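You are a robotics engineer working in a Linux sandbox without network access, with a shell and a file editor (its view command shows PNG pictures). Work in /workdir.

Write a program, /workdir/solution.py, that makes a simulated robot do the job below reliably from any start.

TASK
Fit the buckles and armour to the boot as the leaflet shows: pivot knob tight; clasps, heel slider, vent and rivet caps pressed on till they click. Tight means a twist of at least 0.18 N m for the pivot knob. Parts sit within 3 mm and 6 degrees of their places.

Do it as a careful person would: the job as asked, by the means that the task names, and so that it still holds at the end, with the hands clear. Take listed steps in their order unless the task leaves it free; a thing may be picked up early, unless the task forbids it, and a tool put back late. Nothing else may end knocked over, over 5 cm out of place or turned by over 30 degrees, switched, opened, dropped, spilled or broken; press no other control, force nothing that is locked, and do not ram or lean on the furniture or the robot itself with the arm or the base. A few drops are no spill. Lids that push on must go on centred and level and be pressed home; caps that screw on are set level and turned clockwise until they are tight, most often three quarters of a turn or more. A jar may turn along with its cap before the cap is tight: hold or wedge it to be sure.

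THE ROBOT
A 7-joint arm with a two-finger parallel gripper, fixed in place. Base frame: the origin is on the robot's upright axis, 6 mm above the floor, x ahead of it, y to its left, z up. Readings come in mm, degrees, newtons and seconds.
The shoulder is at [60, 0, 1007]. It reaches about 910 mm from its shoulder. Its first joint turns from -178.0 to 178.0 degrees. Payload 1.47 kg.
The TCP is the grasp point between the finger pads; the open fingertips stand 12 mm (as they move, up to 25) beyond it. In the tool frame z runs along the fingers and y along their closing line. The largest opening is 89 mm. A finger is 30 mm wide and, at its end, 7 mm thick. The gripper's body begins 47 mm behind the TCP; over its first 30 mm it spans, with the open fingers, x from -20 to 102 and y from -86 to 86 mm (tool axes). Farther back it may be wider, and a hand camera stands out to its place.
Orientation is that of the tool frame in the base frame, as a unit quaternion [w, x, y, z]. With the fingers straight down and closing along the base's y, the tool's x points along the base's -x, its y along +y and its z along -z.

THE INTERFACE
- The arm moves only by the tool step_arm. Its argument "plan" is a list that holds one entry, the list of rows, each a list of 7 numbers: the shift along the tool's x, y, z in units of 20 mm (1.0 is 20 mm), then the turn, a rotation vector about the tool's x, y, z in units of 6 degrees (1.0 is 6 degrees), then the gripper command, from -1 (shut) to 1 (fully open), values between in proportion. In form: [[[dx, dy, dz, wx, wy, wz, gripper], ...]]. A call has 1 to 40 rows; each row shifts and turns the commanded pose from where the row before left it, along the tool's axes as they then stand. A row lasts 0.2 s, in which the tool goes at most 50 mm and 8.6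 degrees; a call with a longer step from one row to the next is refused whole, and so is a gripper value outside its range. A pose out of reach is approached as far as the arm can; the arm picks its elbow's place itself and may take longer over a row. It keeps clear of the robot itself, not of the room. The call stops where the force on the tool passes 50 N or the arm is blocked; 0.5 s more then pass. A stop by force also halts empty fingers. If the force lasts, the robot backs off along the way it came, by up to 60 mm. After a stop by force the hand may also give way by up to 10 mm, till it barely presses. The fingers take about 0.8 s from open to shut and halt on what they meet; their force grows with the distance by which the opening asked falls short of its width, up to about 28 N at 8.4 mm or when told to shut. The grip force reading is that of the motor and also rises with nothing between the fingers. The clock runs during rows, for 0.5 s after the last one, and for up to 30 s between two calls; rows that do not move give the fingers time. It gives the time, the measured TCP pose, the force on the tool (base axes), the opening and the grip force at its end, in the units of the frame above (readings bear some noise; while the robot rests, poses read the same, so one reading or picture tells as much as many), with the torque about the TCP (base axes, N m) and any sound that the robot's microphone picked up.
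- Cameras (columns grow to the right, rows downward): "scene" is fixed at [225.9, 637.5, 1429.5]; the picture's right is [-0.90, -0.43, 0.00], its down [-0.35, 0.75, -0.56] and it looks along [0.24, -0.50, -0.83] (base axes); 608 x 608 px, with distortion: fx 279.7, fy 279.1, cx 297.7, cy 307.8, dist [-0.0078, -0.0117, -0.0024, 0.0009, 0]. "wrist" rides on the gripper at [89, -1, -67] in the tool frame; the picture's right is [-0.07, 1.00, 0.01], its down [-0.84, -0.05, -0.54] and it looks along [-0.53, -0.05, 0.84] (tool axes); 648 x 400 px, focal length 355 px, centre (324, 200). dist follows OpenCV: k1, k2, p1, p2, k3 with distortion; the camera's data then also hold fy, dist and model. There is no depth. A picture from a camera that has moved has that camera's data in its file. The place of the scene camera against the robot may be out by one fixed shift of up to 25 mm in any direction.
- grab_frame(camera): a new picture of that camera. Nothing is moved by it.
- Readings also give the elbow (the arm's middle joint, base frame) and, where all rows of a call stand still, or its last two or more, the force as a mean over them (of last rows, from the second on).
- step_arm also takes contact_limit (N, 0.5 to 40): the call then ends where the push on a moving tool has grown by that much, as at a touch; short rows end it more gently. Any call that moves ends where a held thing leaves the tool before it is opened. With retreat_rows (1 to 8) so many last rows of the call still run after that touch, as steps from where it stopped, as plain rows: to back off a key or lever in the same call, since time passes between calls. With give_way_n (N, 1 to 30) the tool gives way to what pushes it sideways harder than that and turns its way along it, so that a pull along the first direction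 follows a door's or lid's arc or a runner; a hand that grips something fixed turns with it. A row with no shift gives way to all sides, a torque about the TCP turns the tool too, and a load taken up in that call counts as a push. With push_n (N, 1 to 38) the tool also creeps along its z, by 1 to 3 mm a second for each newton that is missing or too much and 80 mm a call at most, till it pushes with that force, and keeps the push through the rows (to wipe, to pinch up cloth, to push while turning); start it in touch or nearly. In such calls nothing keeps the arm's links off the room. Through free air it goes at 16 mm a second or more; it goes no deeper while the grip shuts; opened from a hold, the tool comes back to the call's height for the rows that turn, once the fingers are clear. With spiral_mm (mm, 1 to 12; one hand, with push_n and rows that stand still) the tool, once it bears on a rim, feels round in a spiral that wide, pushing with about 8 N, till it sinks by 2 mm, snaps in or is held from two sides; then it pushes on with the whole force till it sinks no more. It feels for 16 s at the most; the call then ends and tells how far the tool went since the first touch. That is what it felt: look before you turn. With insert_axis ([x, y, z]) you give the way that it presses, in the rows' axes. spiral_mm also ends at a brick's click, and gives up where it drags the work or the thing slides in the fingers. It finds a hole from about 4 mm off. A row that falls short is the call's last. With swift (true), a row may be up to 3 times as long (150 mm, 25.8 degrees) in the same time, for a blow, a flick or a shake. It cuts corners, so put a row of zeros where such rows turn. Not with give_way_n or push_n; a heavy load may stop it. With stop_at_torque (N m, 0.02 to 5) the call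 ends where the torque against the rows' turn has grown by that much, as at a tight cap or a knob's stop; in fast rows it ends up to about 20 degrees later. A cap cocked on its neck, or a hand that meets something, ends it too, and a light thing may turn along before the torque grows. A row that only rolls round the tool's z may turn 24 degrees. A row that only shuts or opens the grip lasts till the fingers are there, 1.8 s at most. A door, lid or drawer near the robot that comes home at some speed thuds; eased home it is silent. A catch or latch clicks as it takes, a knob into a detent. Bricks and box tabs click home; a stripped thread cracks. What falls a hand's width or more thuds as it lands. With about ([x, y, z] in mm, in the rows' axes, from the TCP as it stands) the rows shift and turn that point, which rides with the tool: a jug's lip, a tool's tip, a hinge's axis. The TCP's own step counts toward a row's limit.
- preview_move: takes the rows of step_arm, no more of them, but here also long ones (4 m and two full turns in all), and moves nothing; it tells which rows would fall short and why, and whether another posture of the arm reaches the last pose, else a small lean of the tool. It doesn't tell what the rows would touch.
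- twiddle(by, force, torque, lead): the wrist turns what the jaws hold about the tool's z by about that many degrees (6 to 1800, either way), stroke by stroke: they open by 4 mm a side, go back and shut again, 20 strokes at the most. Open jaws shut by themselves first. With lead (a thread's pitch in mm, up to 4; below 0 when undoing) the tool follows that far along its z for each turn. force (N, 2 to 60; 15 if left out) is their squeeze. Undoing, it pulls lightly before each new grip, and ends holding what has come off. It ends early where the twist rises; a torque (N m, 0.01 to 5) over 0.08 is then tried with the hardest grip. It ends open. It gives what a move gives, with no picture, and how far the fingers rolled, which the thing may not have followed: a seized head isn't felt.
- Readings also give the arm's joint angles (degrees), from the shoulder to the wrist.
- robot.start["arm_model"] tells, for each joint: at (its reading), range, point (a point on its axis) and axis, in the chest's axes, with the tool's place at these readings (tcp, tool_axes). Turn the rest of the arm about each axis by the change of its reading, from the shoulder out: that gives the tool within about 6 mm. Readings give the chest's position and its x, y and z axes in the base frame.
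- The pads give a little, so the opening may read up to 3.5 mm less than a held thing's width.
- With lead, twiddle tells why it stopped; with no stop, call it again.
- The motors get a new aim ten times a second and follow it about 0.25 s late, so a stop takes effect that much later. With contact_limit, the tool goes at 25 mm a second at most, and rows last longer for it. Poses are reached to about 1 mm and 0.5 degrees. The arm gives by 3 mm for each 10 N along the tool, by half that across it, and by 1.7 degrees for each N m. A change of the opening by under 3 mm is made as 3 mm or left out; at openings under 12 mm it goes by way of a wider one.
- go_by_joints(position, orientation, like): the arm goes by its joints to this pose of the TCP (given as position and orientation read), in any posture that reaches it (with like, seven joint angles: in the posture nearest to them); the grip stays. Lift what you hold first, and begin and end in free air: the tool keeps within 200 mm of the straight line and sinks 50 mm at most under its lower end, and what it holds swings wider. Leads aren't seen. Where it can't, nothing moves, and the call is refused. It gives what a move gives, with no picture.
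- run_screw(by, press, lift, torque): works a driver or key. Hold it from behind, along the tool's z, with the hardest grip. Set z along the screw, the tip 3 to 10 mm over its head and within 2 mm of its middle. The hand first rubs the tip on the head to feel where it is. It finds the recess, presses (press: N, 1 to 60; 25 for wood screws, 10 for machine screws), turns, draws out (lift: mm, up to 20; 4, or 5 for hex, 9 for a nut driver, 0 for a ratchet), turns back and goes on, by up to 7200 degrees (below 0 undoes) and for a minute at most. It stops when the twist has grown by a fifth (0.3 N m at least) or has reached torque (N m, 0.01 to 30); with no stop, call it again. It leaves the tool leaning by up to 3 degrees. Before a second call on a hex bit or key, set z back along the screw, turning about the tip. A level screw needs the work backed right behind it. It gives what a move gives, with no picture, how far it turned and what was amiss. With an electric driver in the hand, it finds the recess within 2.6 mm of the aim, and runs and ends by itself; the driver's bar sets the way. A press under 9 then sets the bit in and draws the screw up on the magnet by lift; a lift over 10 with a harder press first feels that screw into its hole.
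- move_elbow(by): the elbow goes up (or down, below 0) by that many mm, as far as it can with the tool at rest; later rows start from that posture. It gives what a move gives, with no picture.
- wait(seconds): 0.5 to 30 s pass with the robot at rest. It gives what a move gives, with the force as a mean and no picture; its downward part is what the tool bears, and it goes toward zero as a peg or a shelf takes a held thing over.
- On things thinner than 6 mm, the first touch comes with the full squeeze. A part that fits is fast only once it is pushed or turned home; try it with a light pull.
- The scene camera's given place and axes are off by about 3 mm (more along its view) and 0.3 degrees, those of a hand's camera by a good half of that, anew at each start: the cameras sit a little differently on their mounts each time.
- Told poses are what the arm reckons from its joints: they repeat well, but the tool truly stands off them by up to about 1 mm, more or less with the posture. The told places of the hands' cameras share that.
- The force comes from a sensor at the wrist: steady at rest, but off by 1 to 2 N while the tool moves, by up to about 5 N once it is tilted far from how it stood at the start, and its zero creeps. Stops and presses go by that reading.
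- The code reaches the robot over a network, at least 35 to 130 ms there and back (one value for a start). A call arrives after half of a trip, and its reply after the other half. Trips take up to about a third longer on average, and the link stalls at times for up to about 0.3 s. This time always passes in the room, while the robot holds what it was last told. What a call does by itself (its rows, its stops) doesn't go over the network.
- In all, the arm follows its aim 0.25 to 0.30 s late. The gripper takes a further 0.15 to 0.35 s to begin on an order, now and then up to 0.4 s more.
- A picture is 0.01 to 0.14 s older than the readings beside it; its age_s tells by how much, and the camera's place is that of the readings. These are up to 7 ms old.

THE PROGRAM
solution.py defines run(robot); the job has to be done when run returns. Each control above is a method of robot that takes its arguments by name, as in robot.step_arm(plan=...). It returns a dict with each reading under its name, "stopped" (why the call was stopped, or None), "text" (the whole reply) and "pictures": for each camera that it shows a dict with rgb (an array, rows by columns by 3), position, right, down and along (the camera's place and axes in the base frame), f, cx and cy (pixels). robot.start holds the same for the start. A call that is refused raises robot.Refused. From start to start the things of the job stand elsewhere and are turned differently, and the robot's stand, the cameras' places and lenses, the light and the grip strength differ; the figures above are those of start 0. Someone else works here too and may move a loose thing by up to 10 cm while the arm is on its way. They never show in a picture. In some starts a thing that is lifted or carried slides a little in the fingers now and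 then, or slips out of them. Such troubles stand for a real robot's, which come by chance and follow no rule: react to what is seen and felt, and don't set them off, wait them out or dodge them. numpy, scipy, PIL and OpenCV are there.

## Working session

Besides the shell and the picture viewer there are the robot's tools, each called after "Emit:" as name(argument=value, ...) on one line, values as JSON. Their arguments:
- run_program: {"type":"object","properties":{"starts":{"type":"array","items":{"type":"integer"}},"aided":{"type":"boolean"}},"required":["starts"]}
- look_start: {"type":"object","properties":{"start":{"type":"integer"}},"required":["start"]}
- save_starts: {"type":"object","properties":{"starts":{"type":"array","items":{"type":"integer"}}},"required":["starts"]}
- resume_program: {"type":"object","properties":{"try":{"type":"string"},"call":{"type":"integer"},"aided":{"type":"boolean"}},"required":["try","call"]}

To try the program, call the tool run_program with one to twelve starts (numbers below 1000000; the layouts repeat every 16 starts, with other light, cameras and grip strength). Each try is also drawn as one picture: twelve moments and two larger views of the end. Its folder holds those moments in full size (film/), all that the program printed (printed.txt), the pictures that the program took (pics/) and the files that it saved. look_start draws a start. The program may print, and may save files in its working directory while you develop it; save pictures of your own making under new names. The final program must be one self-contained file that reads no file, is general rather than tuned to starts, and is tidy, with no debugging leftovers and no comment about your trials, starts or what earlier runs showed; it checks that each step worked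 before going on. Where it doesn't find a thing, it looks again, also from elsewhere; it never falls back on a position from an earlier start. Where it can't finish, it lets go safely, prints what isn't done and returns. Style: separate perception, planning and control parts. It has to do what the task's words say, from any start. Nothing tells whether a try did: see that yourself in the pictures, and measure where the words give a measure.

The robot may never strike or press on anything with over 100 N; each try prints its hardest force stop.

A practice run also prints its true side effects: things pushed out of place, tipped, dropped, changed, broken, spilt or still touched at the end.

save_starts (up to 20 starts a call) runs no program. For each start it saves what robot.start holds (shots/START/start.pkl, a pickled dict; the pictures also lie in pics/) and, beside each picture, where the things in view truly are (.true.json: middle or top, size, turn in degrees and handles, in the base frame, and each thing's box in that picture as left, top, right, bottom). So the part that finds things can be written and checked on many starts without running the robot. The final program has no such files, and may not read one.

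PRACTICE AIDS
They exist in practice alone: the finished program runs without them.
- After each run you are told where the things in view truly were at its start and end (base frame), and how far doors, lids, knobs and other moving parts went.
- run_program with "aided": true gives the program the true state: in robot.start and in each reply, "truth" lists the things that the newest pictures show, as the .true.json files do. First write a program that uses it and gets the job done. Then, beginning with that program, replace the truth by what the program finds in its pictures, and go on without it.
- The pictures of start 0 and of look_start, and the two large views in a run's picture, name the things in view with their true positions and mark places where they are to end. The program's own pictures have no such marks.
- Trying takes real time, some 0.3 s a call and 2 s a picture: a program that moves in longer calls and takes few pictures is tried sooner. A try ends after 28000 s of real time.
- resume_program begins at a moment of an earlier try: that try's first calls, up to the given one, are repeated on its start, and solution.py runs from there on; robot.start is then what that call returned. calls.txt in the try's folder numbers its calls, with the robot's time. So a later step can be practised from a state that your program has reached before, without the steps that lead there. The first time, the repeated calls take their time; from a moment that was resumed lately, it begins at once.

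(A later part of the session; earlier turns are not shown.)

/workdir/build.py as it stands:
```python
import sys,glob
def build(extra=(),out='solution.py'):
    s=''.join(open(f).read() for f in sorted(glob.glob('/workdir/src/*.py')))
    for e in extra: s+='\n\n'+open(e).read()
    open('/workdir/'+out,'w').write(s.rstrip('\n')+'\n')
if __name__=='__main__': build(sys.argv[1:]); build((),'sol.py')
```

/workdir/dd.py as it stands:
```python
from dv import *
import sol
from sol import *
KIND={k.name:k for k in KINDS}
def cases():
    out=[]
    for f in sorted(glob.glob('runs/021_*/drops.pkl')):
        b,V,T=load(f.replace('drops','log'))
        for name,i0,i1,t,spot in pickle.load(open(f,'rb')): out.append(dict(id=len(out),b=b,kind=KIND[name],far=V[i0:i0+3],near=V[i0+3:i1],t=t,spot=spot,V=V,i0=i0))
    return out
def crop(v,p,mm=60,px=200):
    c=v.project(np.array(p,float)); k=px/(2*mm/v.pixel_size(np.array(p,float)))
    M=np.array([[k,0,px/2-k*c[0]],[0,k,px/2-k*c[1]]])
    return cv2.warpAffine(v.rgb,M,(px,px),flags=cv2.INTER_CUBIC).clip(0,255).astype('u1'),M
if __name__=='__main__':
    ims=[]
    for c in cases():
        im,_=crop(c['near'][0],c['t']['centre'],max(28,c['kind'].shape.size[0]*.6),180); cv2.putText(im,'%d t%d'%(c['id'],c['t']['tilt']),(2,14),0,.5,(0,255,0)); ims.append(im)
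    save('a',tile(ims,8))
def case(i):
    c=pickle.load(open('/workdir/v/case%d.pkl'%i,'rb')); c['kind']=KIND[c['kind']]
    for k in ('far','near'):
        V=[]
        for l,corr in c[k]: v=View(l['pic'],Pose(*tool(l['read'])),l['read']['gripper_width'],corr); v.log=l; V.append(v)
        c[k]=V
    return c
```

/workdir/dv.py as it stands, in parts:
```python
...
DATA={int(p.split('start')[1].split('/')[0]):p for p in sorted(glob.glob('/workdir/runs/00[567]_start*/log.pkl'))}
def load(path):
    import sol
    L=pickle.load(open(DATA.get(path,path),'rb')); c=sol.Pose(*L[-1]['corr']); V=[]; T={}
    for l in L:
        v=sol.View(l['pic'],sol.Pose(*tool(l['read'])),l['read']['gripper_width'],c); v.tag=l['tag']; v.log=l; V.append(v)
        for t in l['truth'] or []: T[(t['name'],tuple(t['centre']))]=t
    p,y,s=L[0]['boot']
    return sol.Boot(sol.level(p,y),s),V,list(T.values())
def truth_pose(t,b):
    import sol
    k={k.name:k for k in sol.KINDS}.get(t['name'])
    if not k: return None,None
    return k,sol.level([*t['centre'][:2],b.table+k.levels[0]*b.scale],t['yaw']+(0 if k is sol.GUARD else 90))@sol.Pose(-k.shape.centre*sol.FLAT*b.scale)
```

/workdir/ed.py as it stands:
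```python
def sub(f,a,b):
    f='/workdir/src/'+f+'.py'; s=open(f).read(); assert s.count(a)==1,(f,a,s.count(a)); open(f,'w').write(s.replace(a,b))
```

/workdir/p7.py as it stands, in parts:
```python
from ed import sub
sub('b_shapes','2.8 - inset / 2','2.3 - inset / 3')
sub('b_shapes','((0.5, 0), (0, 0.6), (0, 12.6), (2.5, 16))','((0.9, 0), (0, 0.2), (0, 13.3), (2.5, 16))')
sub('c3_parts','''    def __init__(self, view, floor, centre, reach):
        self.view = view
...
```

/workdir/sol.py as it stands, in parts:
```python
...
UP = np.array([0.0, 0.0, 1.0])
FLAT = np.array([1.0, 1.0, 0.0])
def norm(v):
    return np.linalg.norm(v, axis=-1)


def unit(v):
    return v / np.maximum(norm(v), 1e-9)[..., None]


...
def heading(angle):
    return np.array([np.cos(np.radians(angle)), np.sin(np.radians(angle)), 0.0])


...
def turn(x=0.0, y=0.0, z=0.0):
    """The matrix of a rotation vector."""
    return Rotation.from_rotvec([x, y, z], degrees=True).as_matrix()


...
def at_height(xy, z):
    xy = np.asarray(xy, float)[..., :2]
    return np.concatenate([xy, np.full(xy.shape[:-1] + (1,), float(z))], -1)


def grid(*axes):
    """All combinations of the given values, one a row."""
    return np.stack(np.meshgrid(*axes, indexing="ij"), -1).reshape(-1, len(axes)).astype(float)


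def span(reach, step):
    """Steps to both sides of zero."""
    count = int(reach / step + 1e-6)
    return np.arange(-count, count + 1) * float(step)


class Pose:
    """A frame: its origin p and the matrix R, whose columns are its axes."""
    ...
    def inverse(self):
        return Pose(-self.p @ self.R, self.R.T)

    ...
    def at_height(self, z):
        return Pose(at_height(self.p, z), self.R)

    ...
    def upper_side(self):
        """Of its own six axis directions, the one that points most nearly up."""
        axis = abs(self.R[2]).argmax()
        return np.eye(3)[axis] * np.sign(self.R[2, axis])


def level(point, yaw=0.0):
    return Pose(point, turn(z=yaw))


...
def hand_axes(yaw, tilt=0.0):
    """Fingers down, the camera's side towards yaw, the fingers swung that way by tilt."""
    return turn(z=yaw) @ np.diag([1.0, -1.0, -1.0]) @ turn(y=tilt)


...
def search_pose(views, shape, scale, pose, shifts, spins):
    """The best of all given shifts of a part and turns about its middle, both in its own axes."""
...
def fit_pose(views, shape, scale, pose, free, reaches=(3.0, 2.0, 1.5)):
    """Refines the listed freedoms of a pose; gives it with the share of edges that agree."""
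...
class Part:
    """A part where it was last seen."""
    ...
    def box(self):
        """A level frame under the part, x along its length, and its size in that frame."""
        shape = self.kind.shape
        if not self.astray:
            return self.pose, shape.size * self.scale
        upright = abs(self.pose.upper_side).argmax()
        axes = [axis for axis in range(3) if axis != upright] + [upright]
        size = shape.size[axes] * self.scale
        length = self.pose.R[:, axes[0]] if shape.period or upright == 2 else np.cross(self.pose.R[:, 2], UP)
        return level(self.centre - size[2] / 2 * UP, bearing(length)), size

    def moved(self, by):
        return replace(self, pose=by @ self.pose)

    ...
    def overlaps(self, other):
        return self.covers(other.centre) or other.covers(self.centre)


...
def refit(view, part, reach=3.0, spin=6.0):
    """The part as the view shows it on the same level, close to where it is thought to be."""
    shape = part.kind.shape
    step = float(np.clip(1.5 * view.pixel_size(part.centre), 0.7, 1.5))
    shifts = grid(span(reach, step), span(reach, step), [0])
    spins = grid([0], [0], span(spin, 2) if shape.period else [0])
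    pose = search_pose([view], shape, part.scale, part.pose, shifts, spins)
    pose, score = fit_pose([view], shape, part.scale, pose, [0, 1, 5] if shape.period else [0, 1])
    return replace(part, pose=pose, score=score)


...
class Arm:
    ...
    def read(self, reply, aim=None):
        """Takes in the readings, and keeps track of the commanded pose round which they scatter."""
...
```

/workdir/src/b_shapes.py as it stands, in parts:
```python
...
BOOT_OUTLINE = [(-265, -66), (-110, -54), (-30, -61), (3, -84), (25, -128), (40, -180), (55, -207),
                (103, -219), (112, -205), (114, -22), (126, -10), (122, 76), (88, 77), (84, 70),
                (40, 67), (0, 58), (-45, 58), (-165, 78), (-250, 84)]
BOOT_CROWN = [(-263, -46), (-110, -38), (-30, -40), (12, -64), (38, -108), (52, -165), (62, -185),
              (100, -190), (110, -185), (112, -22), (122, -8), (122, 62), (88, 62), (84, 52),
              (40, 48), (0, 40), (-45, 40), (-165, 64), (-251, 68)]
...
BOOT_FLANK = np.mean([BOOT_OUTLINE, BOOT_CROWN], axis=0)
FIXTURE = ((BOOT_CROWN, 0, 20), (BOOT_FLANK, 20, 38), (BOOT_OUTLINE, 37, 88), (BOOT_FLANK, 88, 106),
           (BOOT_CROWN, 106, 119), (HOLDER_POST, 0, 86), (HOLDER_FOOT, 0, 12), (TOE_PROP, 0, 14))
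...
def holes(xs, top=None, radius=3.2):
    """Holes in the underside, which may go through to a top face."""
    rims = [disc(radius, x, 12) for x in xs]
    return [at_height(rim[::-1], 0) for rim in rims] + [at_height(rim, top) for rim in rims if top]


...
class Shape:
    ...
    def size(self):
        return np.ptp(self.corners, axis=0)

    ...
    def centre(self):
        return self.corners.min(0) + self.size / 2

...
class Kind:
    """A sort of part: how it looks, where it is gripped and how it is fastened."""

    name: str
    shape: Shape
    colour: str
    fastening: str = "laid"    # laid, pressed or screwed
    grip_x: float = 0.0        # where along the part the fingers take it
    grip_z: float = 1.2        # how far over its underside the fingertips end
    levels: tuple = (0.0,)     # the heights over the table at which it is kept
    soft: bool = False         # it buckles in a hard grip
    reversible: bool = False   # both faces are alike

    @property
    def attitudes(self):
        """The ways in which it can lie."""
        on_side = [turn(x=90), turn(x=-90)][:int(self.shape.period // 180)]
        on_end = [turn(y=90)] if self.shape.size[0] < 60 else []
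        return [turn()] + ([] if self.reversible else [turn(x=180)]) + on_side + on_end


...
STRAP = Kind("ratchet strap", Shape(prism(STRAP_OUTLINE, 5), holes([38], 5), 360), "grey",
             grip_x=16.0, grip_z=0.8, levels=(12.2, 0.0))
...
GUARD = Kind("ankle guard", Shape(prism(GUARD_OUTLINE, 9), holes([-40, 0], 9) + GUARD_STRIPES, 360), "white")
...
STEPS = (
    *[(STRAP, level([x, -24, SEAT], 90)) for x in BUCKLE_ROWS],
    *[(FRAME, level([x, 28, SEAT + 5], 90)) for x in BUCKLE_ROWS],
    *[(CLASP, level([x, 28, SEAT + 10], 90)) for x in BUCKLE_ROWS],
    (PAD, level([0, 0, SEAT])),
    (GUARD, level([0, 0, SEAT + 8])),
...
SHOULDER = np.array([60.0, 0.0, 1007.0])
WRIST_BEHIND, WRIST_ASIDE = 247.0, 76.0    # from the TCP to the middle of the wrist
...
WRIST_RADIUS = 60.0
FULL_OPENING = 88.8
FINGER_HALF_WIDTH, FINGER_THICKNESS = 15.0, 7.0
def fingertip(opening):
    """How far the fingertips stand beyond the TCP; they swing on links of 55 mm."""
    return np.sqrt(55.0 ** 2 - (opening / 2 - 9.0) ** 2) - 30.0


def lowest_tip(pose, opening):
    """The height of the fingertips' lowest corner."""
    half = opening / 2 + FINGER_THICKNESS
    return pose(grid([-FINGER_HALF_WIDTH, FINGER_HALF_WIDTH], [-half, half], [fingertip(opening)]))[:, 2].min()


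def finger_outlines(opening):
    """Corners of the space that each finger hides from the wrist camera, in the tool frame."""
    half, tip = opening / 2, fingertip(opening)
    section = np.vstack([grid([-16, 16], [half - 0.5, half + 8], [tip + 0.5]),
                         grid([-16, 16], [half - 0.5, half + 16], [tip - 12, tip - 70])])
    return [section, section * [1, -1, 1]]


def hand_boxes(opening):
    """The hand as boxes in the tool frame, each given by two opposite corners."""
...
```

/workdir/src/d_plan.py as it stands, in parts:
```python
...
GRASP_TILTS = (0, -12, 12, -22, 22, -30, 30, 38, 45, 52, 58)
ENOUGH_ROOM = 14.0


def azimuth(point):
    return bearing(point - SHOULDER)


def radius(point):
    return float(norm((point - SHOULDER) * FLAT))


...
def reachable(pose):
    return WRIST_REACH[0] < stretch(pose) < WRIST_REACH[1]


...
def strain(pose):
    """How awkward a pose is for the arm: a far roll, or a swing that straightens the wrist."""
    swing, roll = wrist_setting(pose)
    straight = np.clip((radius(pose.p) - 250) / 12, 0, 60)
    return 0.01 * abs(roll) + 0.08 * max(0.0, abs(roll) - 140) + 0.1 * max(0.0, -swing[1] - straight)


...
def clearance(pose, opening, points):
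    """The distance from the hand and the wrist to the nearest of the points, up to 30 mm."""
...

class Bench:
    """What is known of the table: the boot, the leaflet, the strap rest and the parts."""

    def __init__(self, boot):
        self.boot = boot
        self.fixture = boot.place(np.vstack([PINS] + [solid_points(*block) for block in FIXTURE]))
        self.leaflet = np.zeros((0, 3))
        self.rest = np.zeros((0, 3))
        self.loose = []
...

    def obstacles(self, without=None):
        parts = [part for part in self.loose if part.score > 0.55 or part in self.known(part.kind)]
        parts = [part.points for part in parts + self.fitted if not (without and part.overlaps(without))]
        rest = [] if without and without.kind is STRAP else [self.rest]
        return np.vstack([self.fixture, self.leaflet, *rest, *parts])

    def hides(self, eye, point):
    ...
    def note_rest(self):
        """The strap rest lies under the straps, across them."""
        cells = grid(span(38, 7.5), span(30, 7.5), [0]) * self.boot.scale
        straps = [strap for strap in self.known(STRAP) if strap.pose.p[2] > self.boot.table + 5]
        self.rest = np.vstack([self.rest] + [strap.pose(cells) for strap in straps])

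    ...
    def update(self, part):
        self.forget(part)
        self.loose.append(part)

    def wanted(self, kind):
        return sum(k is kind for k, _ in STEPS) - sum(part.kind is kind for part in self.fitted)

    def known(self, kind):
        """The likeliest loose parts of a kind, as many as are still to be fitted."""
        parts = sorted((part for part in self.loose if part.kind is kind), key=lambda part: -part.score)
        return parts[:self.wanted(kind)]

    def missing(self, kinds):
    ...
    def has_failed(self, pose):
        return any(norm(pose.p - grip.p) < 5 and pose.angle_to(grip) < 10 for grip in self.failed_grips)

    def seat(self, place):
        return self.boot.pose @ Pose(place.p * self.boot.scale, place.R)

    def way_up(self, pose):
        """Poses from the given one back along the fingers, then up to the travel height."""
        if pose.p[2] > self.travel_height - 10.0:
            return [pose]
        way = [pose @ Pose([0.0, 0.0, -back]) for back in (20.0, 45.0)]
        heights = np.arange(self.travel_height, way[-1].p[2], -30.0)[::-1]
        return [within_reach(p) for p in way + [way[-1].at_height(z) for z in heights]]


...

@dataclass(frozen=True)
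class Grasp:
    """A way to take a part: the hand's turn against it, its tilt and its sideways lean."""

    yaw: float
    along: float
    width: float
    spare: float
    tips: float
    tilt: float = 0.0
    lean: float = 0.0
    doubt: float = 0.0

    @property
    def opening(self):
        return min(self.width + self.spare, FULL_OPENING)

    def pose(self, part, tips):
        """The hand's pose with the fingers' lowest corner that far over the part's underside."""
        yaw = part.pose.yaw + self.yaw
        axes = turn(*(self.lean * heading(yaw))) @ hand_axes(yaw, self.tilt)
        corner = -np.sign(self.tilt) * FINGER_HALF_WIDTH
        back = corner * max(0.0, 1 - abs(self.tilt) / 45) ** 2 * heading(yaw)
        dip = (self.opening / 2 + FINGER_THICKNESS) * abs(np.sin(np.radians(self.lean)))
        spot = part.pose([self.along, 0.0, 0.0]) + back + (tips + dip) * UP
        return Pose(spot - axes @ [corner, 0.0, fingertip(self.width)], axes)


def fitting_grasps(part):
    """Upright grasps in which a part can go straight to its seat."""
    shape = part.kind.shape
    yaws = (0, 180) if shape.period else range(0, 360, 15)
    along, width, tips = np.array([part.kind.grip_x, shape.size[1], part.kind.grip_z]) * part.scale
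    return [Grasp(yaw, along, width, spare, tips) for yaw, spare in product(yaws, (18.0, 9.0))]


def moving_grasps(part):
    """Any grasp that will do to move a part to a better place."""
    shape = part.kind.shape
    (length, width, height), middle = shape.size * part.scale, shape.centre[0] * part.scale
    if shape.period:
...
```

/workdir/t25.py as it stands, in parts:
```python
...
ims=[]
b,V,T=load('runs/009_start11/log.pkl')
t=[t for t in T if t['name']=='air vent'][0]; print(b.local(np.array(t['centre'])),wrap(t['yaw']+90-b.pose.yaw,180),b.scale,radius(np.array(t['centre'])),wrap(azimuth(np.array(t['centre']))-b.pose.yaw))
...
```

```bash
cd /workdir && cat > p8.py <<'EOF'
from ed import sub
sub('b_shapes','(103, -219), (112, -205), (114, -22), (126, -10), (122, 76)','(103, -219), (110, -205), (109, -12), (122, -11), (122, 76)')
sub('b_shapes','(110, -185), (112, -22), (122, -8), (122, 62)','(109, -185), (109, -12), (122, -11), (122, 62)')
sub('b_shapes','(BOOT_CROWN, 0, 20)','(BOOT_CROWN, 19, 20)')
sub('c3_parts','''        if not self.astray:
            return self.pose, shape.size * self.scale
''','')
sub('c3_parts','''    shifts = grid(span(reach, step), span(reach, step), [0])
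    spins = grid([0], [0], span(spin, 2) if shape.period else [0])
    pose = search_pose([view], shape, part.scale, part.pose, shifts, spins)
    pose, score = fit_pose([view], shape, part.scale, pose, [0, 1, 5] if shape.period else [0, 1])
''','''    *free, upright = np.argsort(abs(part.pose.upper_side))
    turns = bool(shape.period or upright != 2)
    shifts = grid(span(reach, step), span(reach, step)) @ np.eye(3)[free]
    spins = span(spin * turns, 2)[:, None] * np.eye(3)[upright]
    pose = search_pose([view], shape, part.scale, part.pose, shifts, spins)
    pose, score = fit_pose([view], shape, part.scale, pose, free + [3 + upright] * turns)
''')
sub('c3_parts','''    def moved(self, by):''','''    @property
    def on_pins(self):
        """The part as it looks when pins fill its holes."""
        return replace(self, kind=replace(self.kind, shape=self.kind.shape.plain))

    def moved(self, by):''')
sub('d_plan','''    def obstacles(self, without=None):
        parts = [part for part in self.loose if part.score > 0.55 or part in self.known(part.kind)]
        parts = [part.points for part in parts + self.fitted if not (without and part.overlaps(without))]
        rest = [] if without and without.kind is STRAP else [self.rest]
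        return np.vstack([self.fixture, self.leaflet, *rest, *parts])
''','''    def obstacles(self, over, without=None):
        """Points on everything that stands higher than a level."""
        loose = [part for part in self.loose if (part.score > 0.55 or part in self.known(part.kind))
                 and not (without and part.overlaps(without))]
        points = np.vstack([self.fixture, self.leaflet, self.rest] + [part.points for part in loose + self.fitted])
        return points[points[:, 2] > over + 2]
''')
sub('d_plan','''        parts = sorted((part for part in self.loose if part.kind is kind), key=lambda part: -part.score)
        return parts[:self.wanted(kind)]
''','''        parts = [part for part in self.loose if part.kind is kind]
        return sorted(parts, key=lambda part: -part.astray - part.score)[:self.wanted(kind)]
''')
sub('d_plan','''    def way_up(self, pose):
        """Poses from the given one back along the fingers, then up to the travel height."""
        if pose.p[2] > self.travel_height - 10.0:
            return [pose]
        way = [pose @ Pose([0.0, 0.0, -back]) for back in (20.0, 45.0)]
        heights = np.arange(self.travel_height, way[-1].p[2], -30.0)[::-1]
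''','''    def way_up(self, pose, held=None):
        """Poses from the given one back along the fingers, then up till the boot can be passed."""
        up = pose.R[2]
        depth = max(30.0, body_depth(up), -(held.corners @ up).min() if held else 0.0)
        top = self.travel_height + depth - 30.0
        if pose.p[2] > top - 10.0:
            return [pose]
        way = [pose @ Pose([0.0, 0.0, -back]) for back in (20.0, 45.0)]
        heights = np.arange(top, way[-1].p[2], -30.0)[::-1]
''')
sub('d_plan','''class Bench:''','''def body_depth(up):
    """How far the hand's body or the wrist reaches under the TCP; up is in the tool frame."""
    corners = np.vstack([grid(*box.T) for box in hand_boxes(FULL_OPENING)[5:]])
    wrist = WRIST_BEHIND * up[..., 2] + WRIST_ASIDE * norm(up[..., :2]) + WRIST_RADIUS
    return np.maximum(-(up @ corners.T).min(-1), wrist)


class Bench:''')
s=open('src/d_plan.py').read()
i=s.index('@dataclass(frozen=True)\nclass Grasp')
s=s[:i]+'''@dataclass(frozen=True)
class Grasp:
    """A way to take a part."""

    yaw: float           # the part's axis that the fingers lie along
    along: float         # how far along it from the middle they take the part
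    width: float
    spare: float         # by this much they open wider
    tips: float = 1.0    # how far over the part's underside they end
    skew: float = 0.0    # their turn against that axis
    tilt: float = 0.0
    lean: float = 0.0    # sideways, so that one finger stands higher
    doubt: float = 0.0

    @property
    def opening(self):
        return min(self.width + self.spare, FULL_OPENING)

    def pose(self, part, tips):
        """The hand's pose with the fingers' lowest corner that far over the part's underside."""
        frame = part.box[0]
        yaw = frame.yaw + self.yaw + self.skew
        axes = turn(*(self.lean * heading(yaw))) @ hand_axes(yaw, self.tilt)
        corner = -np.sign(self.tilt) * FINGER_HALF_WIDTH
        back = corner * max(0.0, 1 - abs(self.tilt) / 45) ** 2 * heading(yaw)
        dip = (self.opening / 2 + FINGER_THICKNESS) * abs(np.sin(np.radians(self.lean)))
        spot = frame(self.along * heading(self.yaw)) + back + (tips + dip) * UP
        return Pose(spot - axes @ [corner, 0.0, fingertip(self.width)], axes)


def fitting_grasps(part):
    """Upright grasps in which a part can go straight to its seat."""
    kind, shape = part.kind, part.kind.shape
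    yaws = (0, 180) if shape.period else range(0, 360, 15)
    along, width, tips = np.array([kind.grip_x - shape.centre[0], shape.size[1], kind.grip_z]) * part.scale
    return [Grasp(yaw, along * heading(yaw)[0], width, spare, tips) for yaw, spare in product(yaws, (18.0, 9.0))]


def holds(part):
    """Upright grasps of all sorts: across a part or along it, off its middle, askew."""
    length, width, _ = part.box[1]
    if not part.kind.shape.period and part.pose.upper_side[2]:
        return [Grasp(yaw, share * width, width, 0.0) for yaw, share in product(range(0, 360, 15), span(0.15, 0.15))]
    widest = -part.kind.shape.centre[0] * part.scale
    across = [Grasp(yaw, along * heading(yaw)[0], (width + 20 * abs(heading(skew)[1])) / heading(skew)[0], 0.0, skew=skew)
              for yaw, skew, along in product((0, 180), span(30, 15),
                                              [widest] if part.kind is GUARD else span(0.3, 0.3) * length)]
    lengthwise = [Grasp(yaw, share * width, abs(heading(skew)[:2]) @ [length, width], 0.0, skew=skew, doubt=1.0)
                  for yaw, skew, share in product((90, 270), span(15, 15), span(0.3, 0.3))]
    return [hold for hold in across + lengthwise if hold.width < FULL_OPENING - 8]


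def moving_grasps(part):
    """Any grasp that will do to move a part to a better place, or to turn it over."""
    grasps = []
    for hold, tilt, spare, side in product(holds(part), GRASP_TILTS, (16.0, 8.0), (0, -1, 1)):
        rise = np.clip(0.8 * part.box[1][2] - 4.5, 0, 8)
        lean = side * np.degrees(np.arcsin(rise / (hold.width + spare / 2 + FINGER_THICKNESS)))
        doubt = hold.doubt + 0.2 * abs(hold.skew) + 0.1 * abs(tilt) + 0.15 * abs(hold.along) + 5 * abs(side)
        grasp = replace(hold, spare=spare, tilt=tilt, lean=lean)
        if not side or 3 < abs(lean) < 20:
            if part.pose.tilt > 40:
                doubt += 0.6 * laying(part.moved(grasp.pose(part, grasp.tips).inverse()), grasp.opening)[1]
            grasps.append(replace(grasp, doubt=doubt))
    return grasps


def dragging_grasps(part):
    """Ways to set the shut fingertips on a part, slanting, to draw it into the open."""
    return [Grasp(yaw, share * abs(heading(yaw) @ part.box[1]), 0.0, 0.0, skew=skew, tilt=tilt,
                  doubt=10 * share + 0.05 * abs(tilt))
            for yaw, share, skew, tilt in product(range(0, 360, 90), (0.0, 0.2, 0.35), range(0, 360, 30),
                                                  (-30, 30, 45, 58))]


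def best_grasp(bench, part, grasps, least):
    """The grasp that keeps best clear of everything, or None if none keeps the least distance."""
    points = bench.obstacles(part.box[0].p[2], without=part)
    points = points[norm((points - part.centre) * FLAT) < 400]
    best, best_merit = None, -np.inf
    for grasp in sorted(grasps, key=lambda g: g.doubt):
        pose = grasp.pose(part, 1.0)
        ease = 0.25 * grasp.spare - grasp.doubt - strain(pose)
        if ease + ENOUGH_ROOM < best_merit or not reachable(pose) or bench.has_failed(pose):
            continue
        room = min(clearance(pose, grasp.opening, points), ENOUGH_ROOM)
        if room >= least and ease + room > best_merit and all(
                clearance(above, grasp.opening, points) >= least for above in bench.way_up(pose)):
            best, best_merit = grasp, ease + room
    return best


def squared_up(held):
    """A part in an upright grasp, as the flat pads have turned and centred it."""
    yaw = 0 if held.pose.R[0, 0] > 0 or not held.kind.shape.period else 180
    return replace(held, pose=Pose(held.pose.p * [1, 0, 1], hand_axes(yaw).T))


def laying(held, opening):
    """The hand's pose that lays a held part at the origin most nearly upright, and what is amiss."""
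    ups = np.vstack([held.pose.R[:, 2], LAYING_UPS])
    part, tips = (-(ups @ points.T).min(1) for points in (held.corners, tip_corners(opening)))
    height = np.maximum.reduce([part, tips, body_depth(ups) + 4])
    amiss = np.degrees(np.arccos(np.clip(ups @ ups[0], -1, 1))) + 0.6 * (height - part) + 3 * (height - np.maximum(part, tips))
    up = ups[amiss.argmin()]
    ahead = unit(np.cross(up, [0.0, 1.0, 0.0]))
    axes = np.array([ahead, np.cross(up, ahead), up])
    return Pose(at_height(-axes @ held.centre, height[amiss.argmin()]), axes), amiss.min()


def free_spot(bench, hand, held, opening):
    """The hand's pose that lays a held part where it can be taken again with room to spare."""
    points = bench.obstacles(bench.boot.table)
    spots = bench.boot.pose(grid(np.arange(-500, 360, 15), np.arange(-190, 150, 15), [0]))
    room = cKDTree(points[:, :2]).query(spots[:, :2])[0] - held.kind.shape.size[0] / 2
    tall = cKDTree(points[points[:, 2] > bench.boot.table + 40, :2]).query(spots[:, :2])[0]
    reach = norm((spots - SHOULDER) * FLAT)
    merit = (np.minimum(room, 35) + np.minimum(tall, 105) - 0.05 * norm(spots - hand.p)
             - 0.5 * np.maximum(0, abs(reach - 530) - 140) - 100 * (room < 8))
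    lying, amiss = laying(held, opening)

    def is_free(pose):
        return reachable(pose) and all(clearance(p, opening, points) > 8 for p in [pose] + bench.way_up(pose))

    # A part that needs another turn has to be taken from the opposite side next.
    for sides, spot in product([(0, 180), (0,)] if amiss > 60 else [(0,)], spots[np.argsort(-merit)[:200]]):
        yaw = hand.yaw + azimuth(spot) - azimuth(hand.p)
        for spin in sorted(span(180, 30), key=lambda s: 0.03 * abs(s) + strain(level(spot, yaw + s) @ lying)):
            if all(is_free(level(spot, yaw + spin + side) @ lying) for side in sides):
                return level(spot, yaw + spin) @ lying
    return None


def turned_seat(bench, held, seat, opening):
    """Of the turns in which a held part fits its seat, the one that suits the hand best."""
    points = bench.obstacles(seat.p[2])
    points = points[norm((points - seat.p) * FLAT) > 5]

    def merit(option):
        hand = option @ held.pose.inverse()
        return min(clearance(hand, opening, points), ENOUGH_ROOM) - 3 * strain(hand)

    return max((seat @ level([0, 0, 0], yaw) for yaw in np.arange(0, 360, held.kind.shape.period or 15)), key=merit)


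'''
s=s.replace('ENOUGH_ROOM = 14.0\n','LAYING_UPS = np.array([hand_axes(0, tilt)[2] for tilt in range(-60, 80, 2)])\nENOUGH_ROOM = 14.0\n')
s=s.replace('''    corners = np.vstack([grid(*box.T) for box in hand_boxes(FULL_OPENING)[5:]])
''','').replace('up @ corners.T','up @ HAND_CORNERS.T')
open('src/d_plan.py','w').write(s)
s=open('src/b_shapes.py').read()
i,j=s.index('def lowest_tip'),s.index('def finger_outlines')
s=s[:i]+'''def tip_corners(opening):
    half = opening / 2 + FINGER_THICKNESS
    return grid([-FINGER_HALF_WIDTH, FINGER_HALF_WIDTH], [-half, half], [fingertip(opening)])


'''+s[j:]+'''HAND_CORNERS = np.vstack([grid(*box.T) for box in hand_boxes(FULL_OPENING) if box[:, 2].max() < -46])


'''
open('src/b_shapes.py','w').write(s)
EOF
python3 p8.py; python3 build.py; cat > t8.py <<'EOF'
from dd import *
import time,sys,os
if not os.path.exists('v/lay.pkl'):
    D=dict(DATA); D.update({11:'runs/009_start11/log.pkl',15:'runs/009_start15/log.pkl'}); out={}
    for i in sorted(D): b,V,T=load(D[i]); out[i]=(b,T)
    pickle.dump(out,open('v/lay.pkl','wb'))
LAY=pickle.load(open('v/lay.pkl','rb'))
def bench(i):
    b,T=LAY[i]; B=Bench(b); B.loose=[Part(*truth_pose(t,b),b.scale) for t in T if truth_pose(t,b)[0]]; B.note_rest(); return B
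def gs(g): return 'y%d%+d t%d l%d a%d'%(g.yaw,g.skew,g.tilt,g.lean,g.along)
if __name__=='__main__':
  for i in LAY:
    B=bench(i); b=B.boot; out=[]; t=time.time(); n=0
    for k,pl in STEPS:
        P=[p for p in B.loose if p.kind is k]
        if not P: continue
        G=[best_grasp(B,p,fitting_grasps(p),4) for p in P]; j=np.argmax([g is not None for g in G]); p=P[j]
        if not G[j]:
            g=best_grasp(B,p,moving_grasps(p),2); n+=1
            c=g and clearance(g.pose(p,1),g.opening,B.obstacles(p.pose.p[2],p)); B.loose.remove(p)
            f=g and free_spot(B,g.pose(p,1),p.moved(g.pose(p,1).inverse()),g.opening)
            if not g or not f or c<9 or g.lean or g.skew or g.along: out.append('%s r%d '%(p.kind.name.replace(' slider','').split()[-1],radius(p.centre))+('NONE' if not g else gs(g)+' c%d d%s'%(c,f and int(norm(f.p-p.centre)))))
        else: B.loose.remove(p)
        B.fitted.append(Part(k,B.seat(pl),b.scale))
    print(i,n,'%.0fs'%(time.time()-t),' | '.join(out),flush=True)
EOF
timeout 560 python3 t8.py
```

```text
1 6 5s 
2 4 6s clasp r492 y0+0 t52 l0 a-14 c15 d137
3 6 6s clasp r470 y90+0 t-12 l0 a4 c14 d53 | clasp r497 y0+0 t52 l0 a-14 c15 d111 | heel r673 y270+0 t-12 l0 a8 c11 d84
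4 7 15s frame r725 y0+30 t52 l0 a0 c13 d122 | clasp r457 y0-15 t52 l0 a-14 c11 d303 | cap r712 y270+0 t0 l0 a-2 c30 d66
5 8 8s clasp r498 y0+0 t45 l0 a-15 c13 d101 | guard r546 y0-30 t-30 l0 a15 c17 d93 | cap r848 y300+0 t38 l0 a-2 c24 d189
6 5 12s clasp r467 y180+0 t-30 l0 a15 c21 d95 | clasp r443 y0-30 t58 l0 a-15 c7 d118 | vent r771 y0+15 t45 l0 a-11 c14 d180
7 6 11s clasp r464 y270+15 t45 l0 a-5 c14 d84 | toe r693 y270+0 t0 l0 a8 c8 d91 | cap r632 y105+0 t52 l0 a-2 c12 d90
8 4 8s clasp r422 y0+15 t45 l0 a-16 c14 d250
9 7 4s vent r717 y0+15 t52 l0 a0 c13 d143
10 7 7s pad r505 y225+0 t-30 l0 a7 c17 d179 | heel r813 y0+30 t52 l0 a13 c5 d209
11 5 12s clasp r463 y180+0 t-30 l0 a16 c20 d109 | vent r590 y90+0 t52 l0 a-8 c3 d113 | heel r695 y270+0 t-30 l0 a9 c6 d125
12 4 5s frame r480 y180-15 t52 l0 a0 c16 d142 | clasp r680 y0+0 t45 l0 a-15 c13 d218
13 6 11s clasp r479 y180+0 t-30 l-16 a0 c8 d102
14 6 7s clasp r510 y0+15 t45 l0 a-14 c13 d114 | guard r570 y180+0 t38 l0 a-14 c15 d248
15 5 5s clasp r449 y180+0 t-12 l0 a14 c13 d78
```

```bash
cd /workdir && ls && wc -l src/*.py && cat build.py
```

```text
P0.npy
Q.npy
build.py
dd.py
dv.py
ed.py
hull.npy
kin.py
lib0.py
p1.py
p2.py
p3.py
p4.py
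p5.py
p6.py
p7.py
p8.py
pics
runs
shots
sol.py
solution.py
src
src_v18
st.py
start0
t1.py
t10.py
t11.py
t12.py
t13.py
t14.py
t15.py
t16.py
t17.py
t18.py
t2.py
t20.py
t21.py
t22.py
t23.py
t24.py
t25.py
t3.py
t4.py
t5.py
t6.py
t7.py
t8.py
t9.py
tr.sh
trace.txt
v
vw.py
x1.py
x2.py
x3.py
x_log.py
xd.py
xk.py
  128 src/a_head.py
  224 src/b_shapes.py
  113 src/c1_view.py
  161 src/c2_boot.py
  375 src/c3_parts.py
  375 src/d_plan.py
  129 src/e1_arm.py
  143 src/e2_look.py
  248 src/e3_job.py
 1896 total
import sys,glob
def build(extra=(),out='solution.py'):
    s=''.join(open(f).read() for f in sorted(glob.glob('/workdir/src/*.py')))
    for e in extra: s+='\n\n'+open(e).read()
    open('/workdir/'+out,'w').write(s.rstrip('\n')+'\n')
if __name__=='__main__': build(sys.argv[1:]); build((),'sol.py')
```

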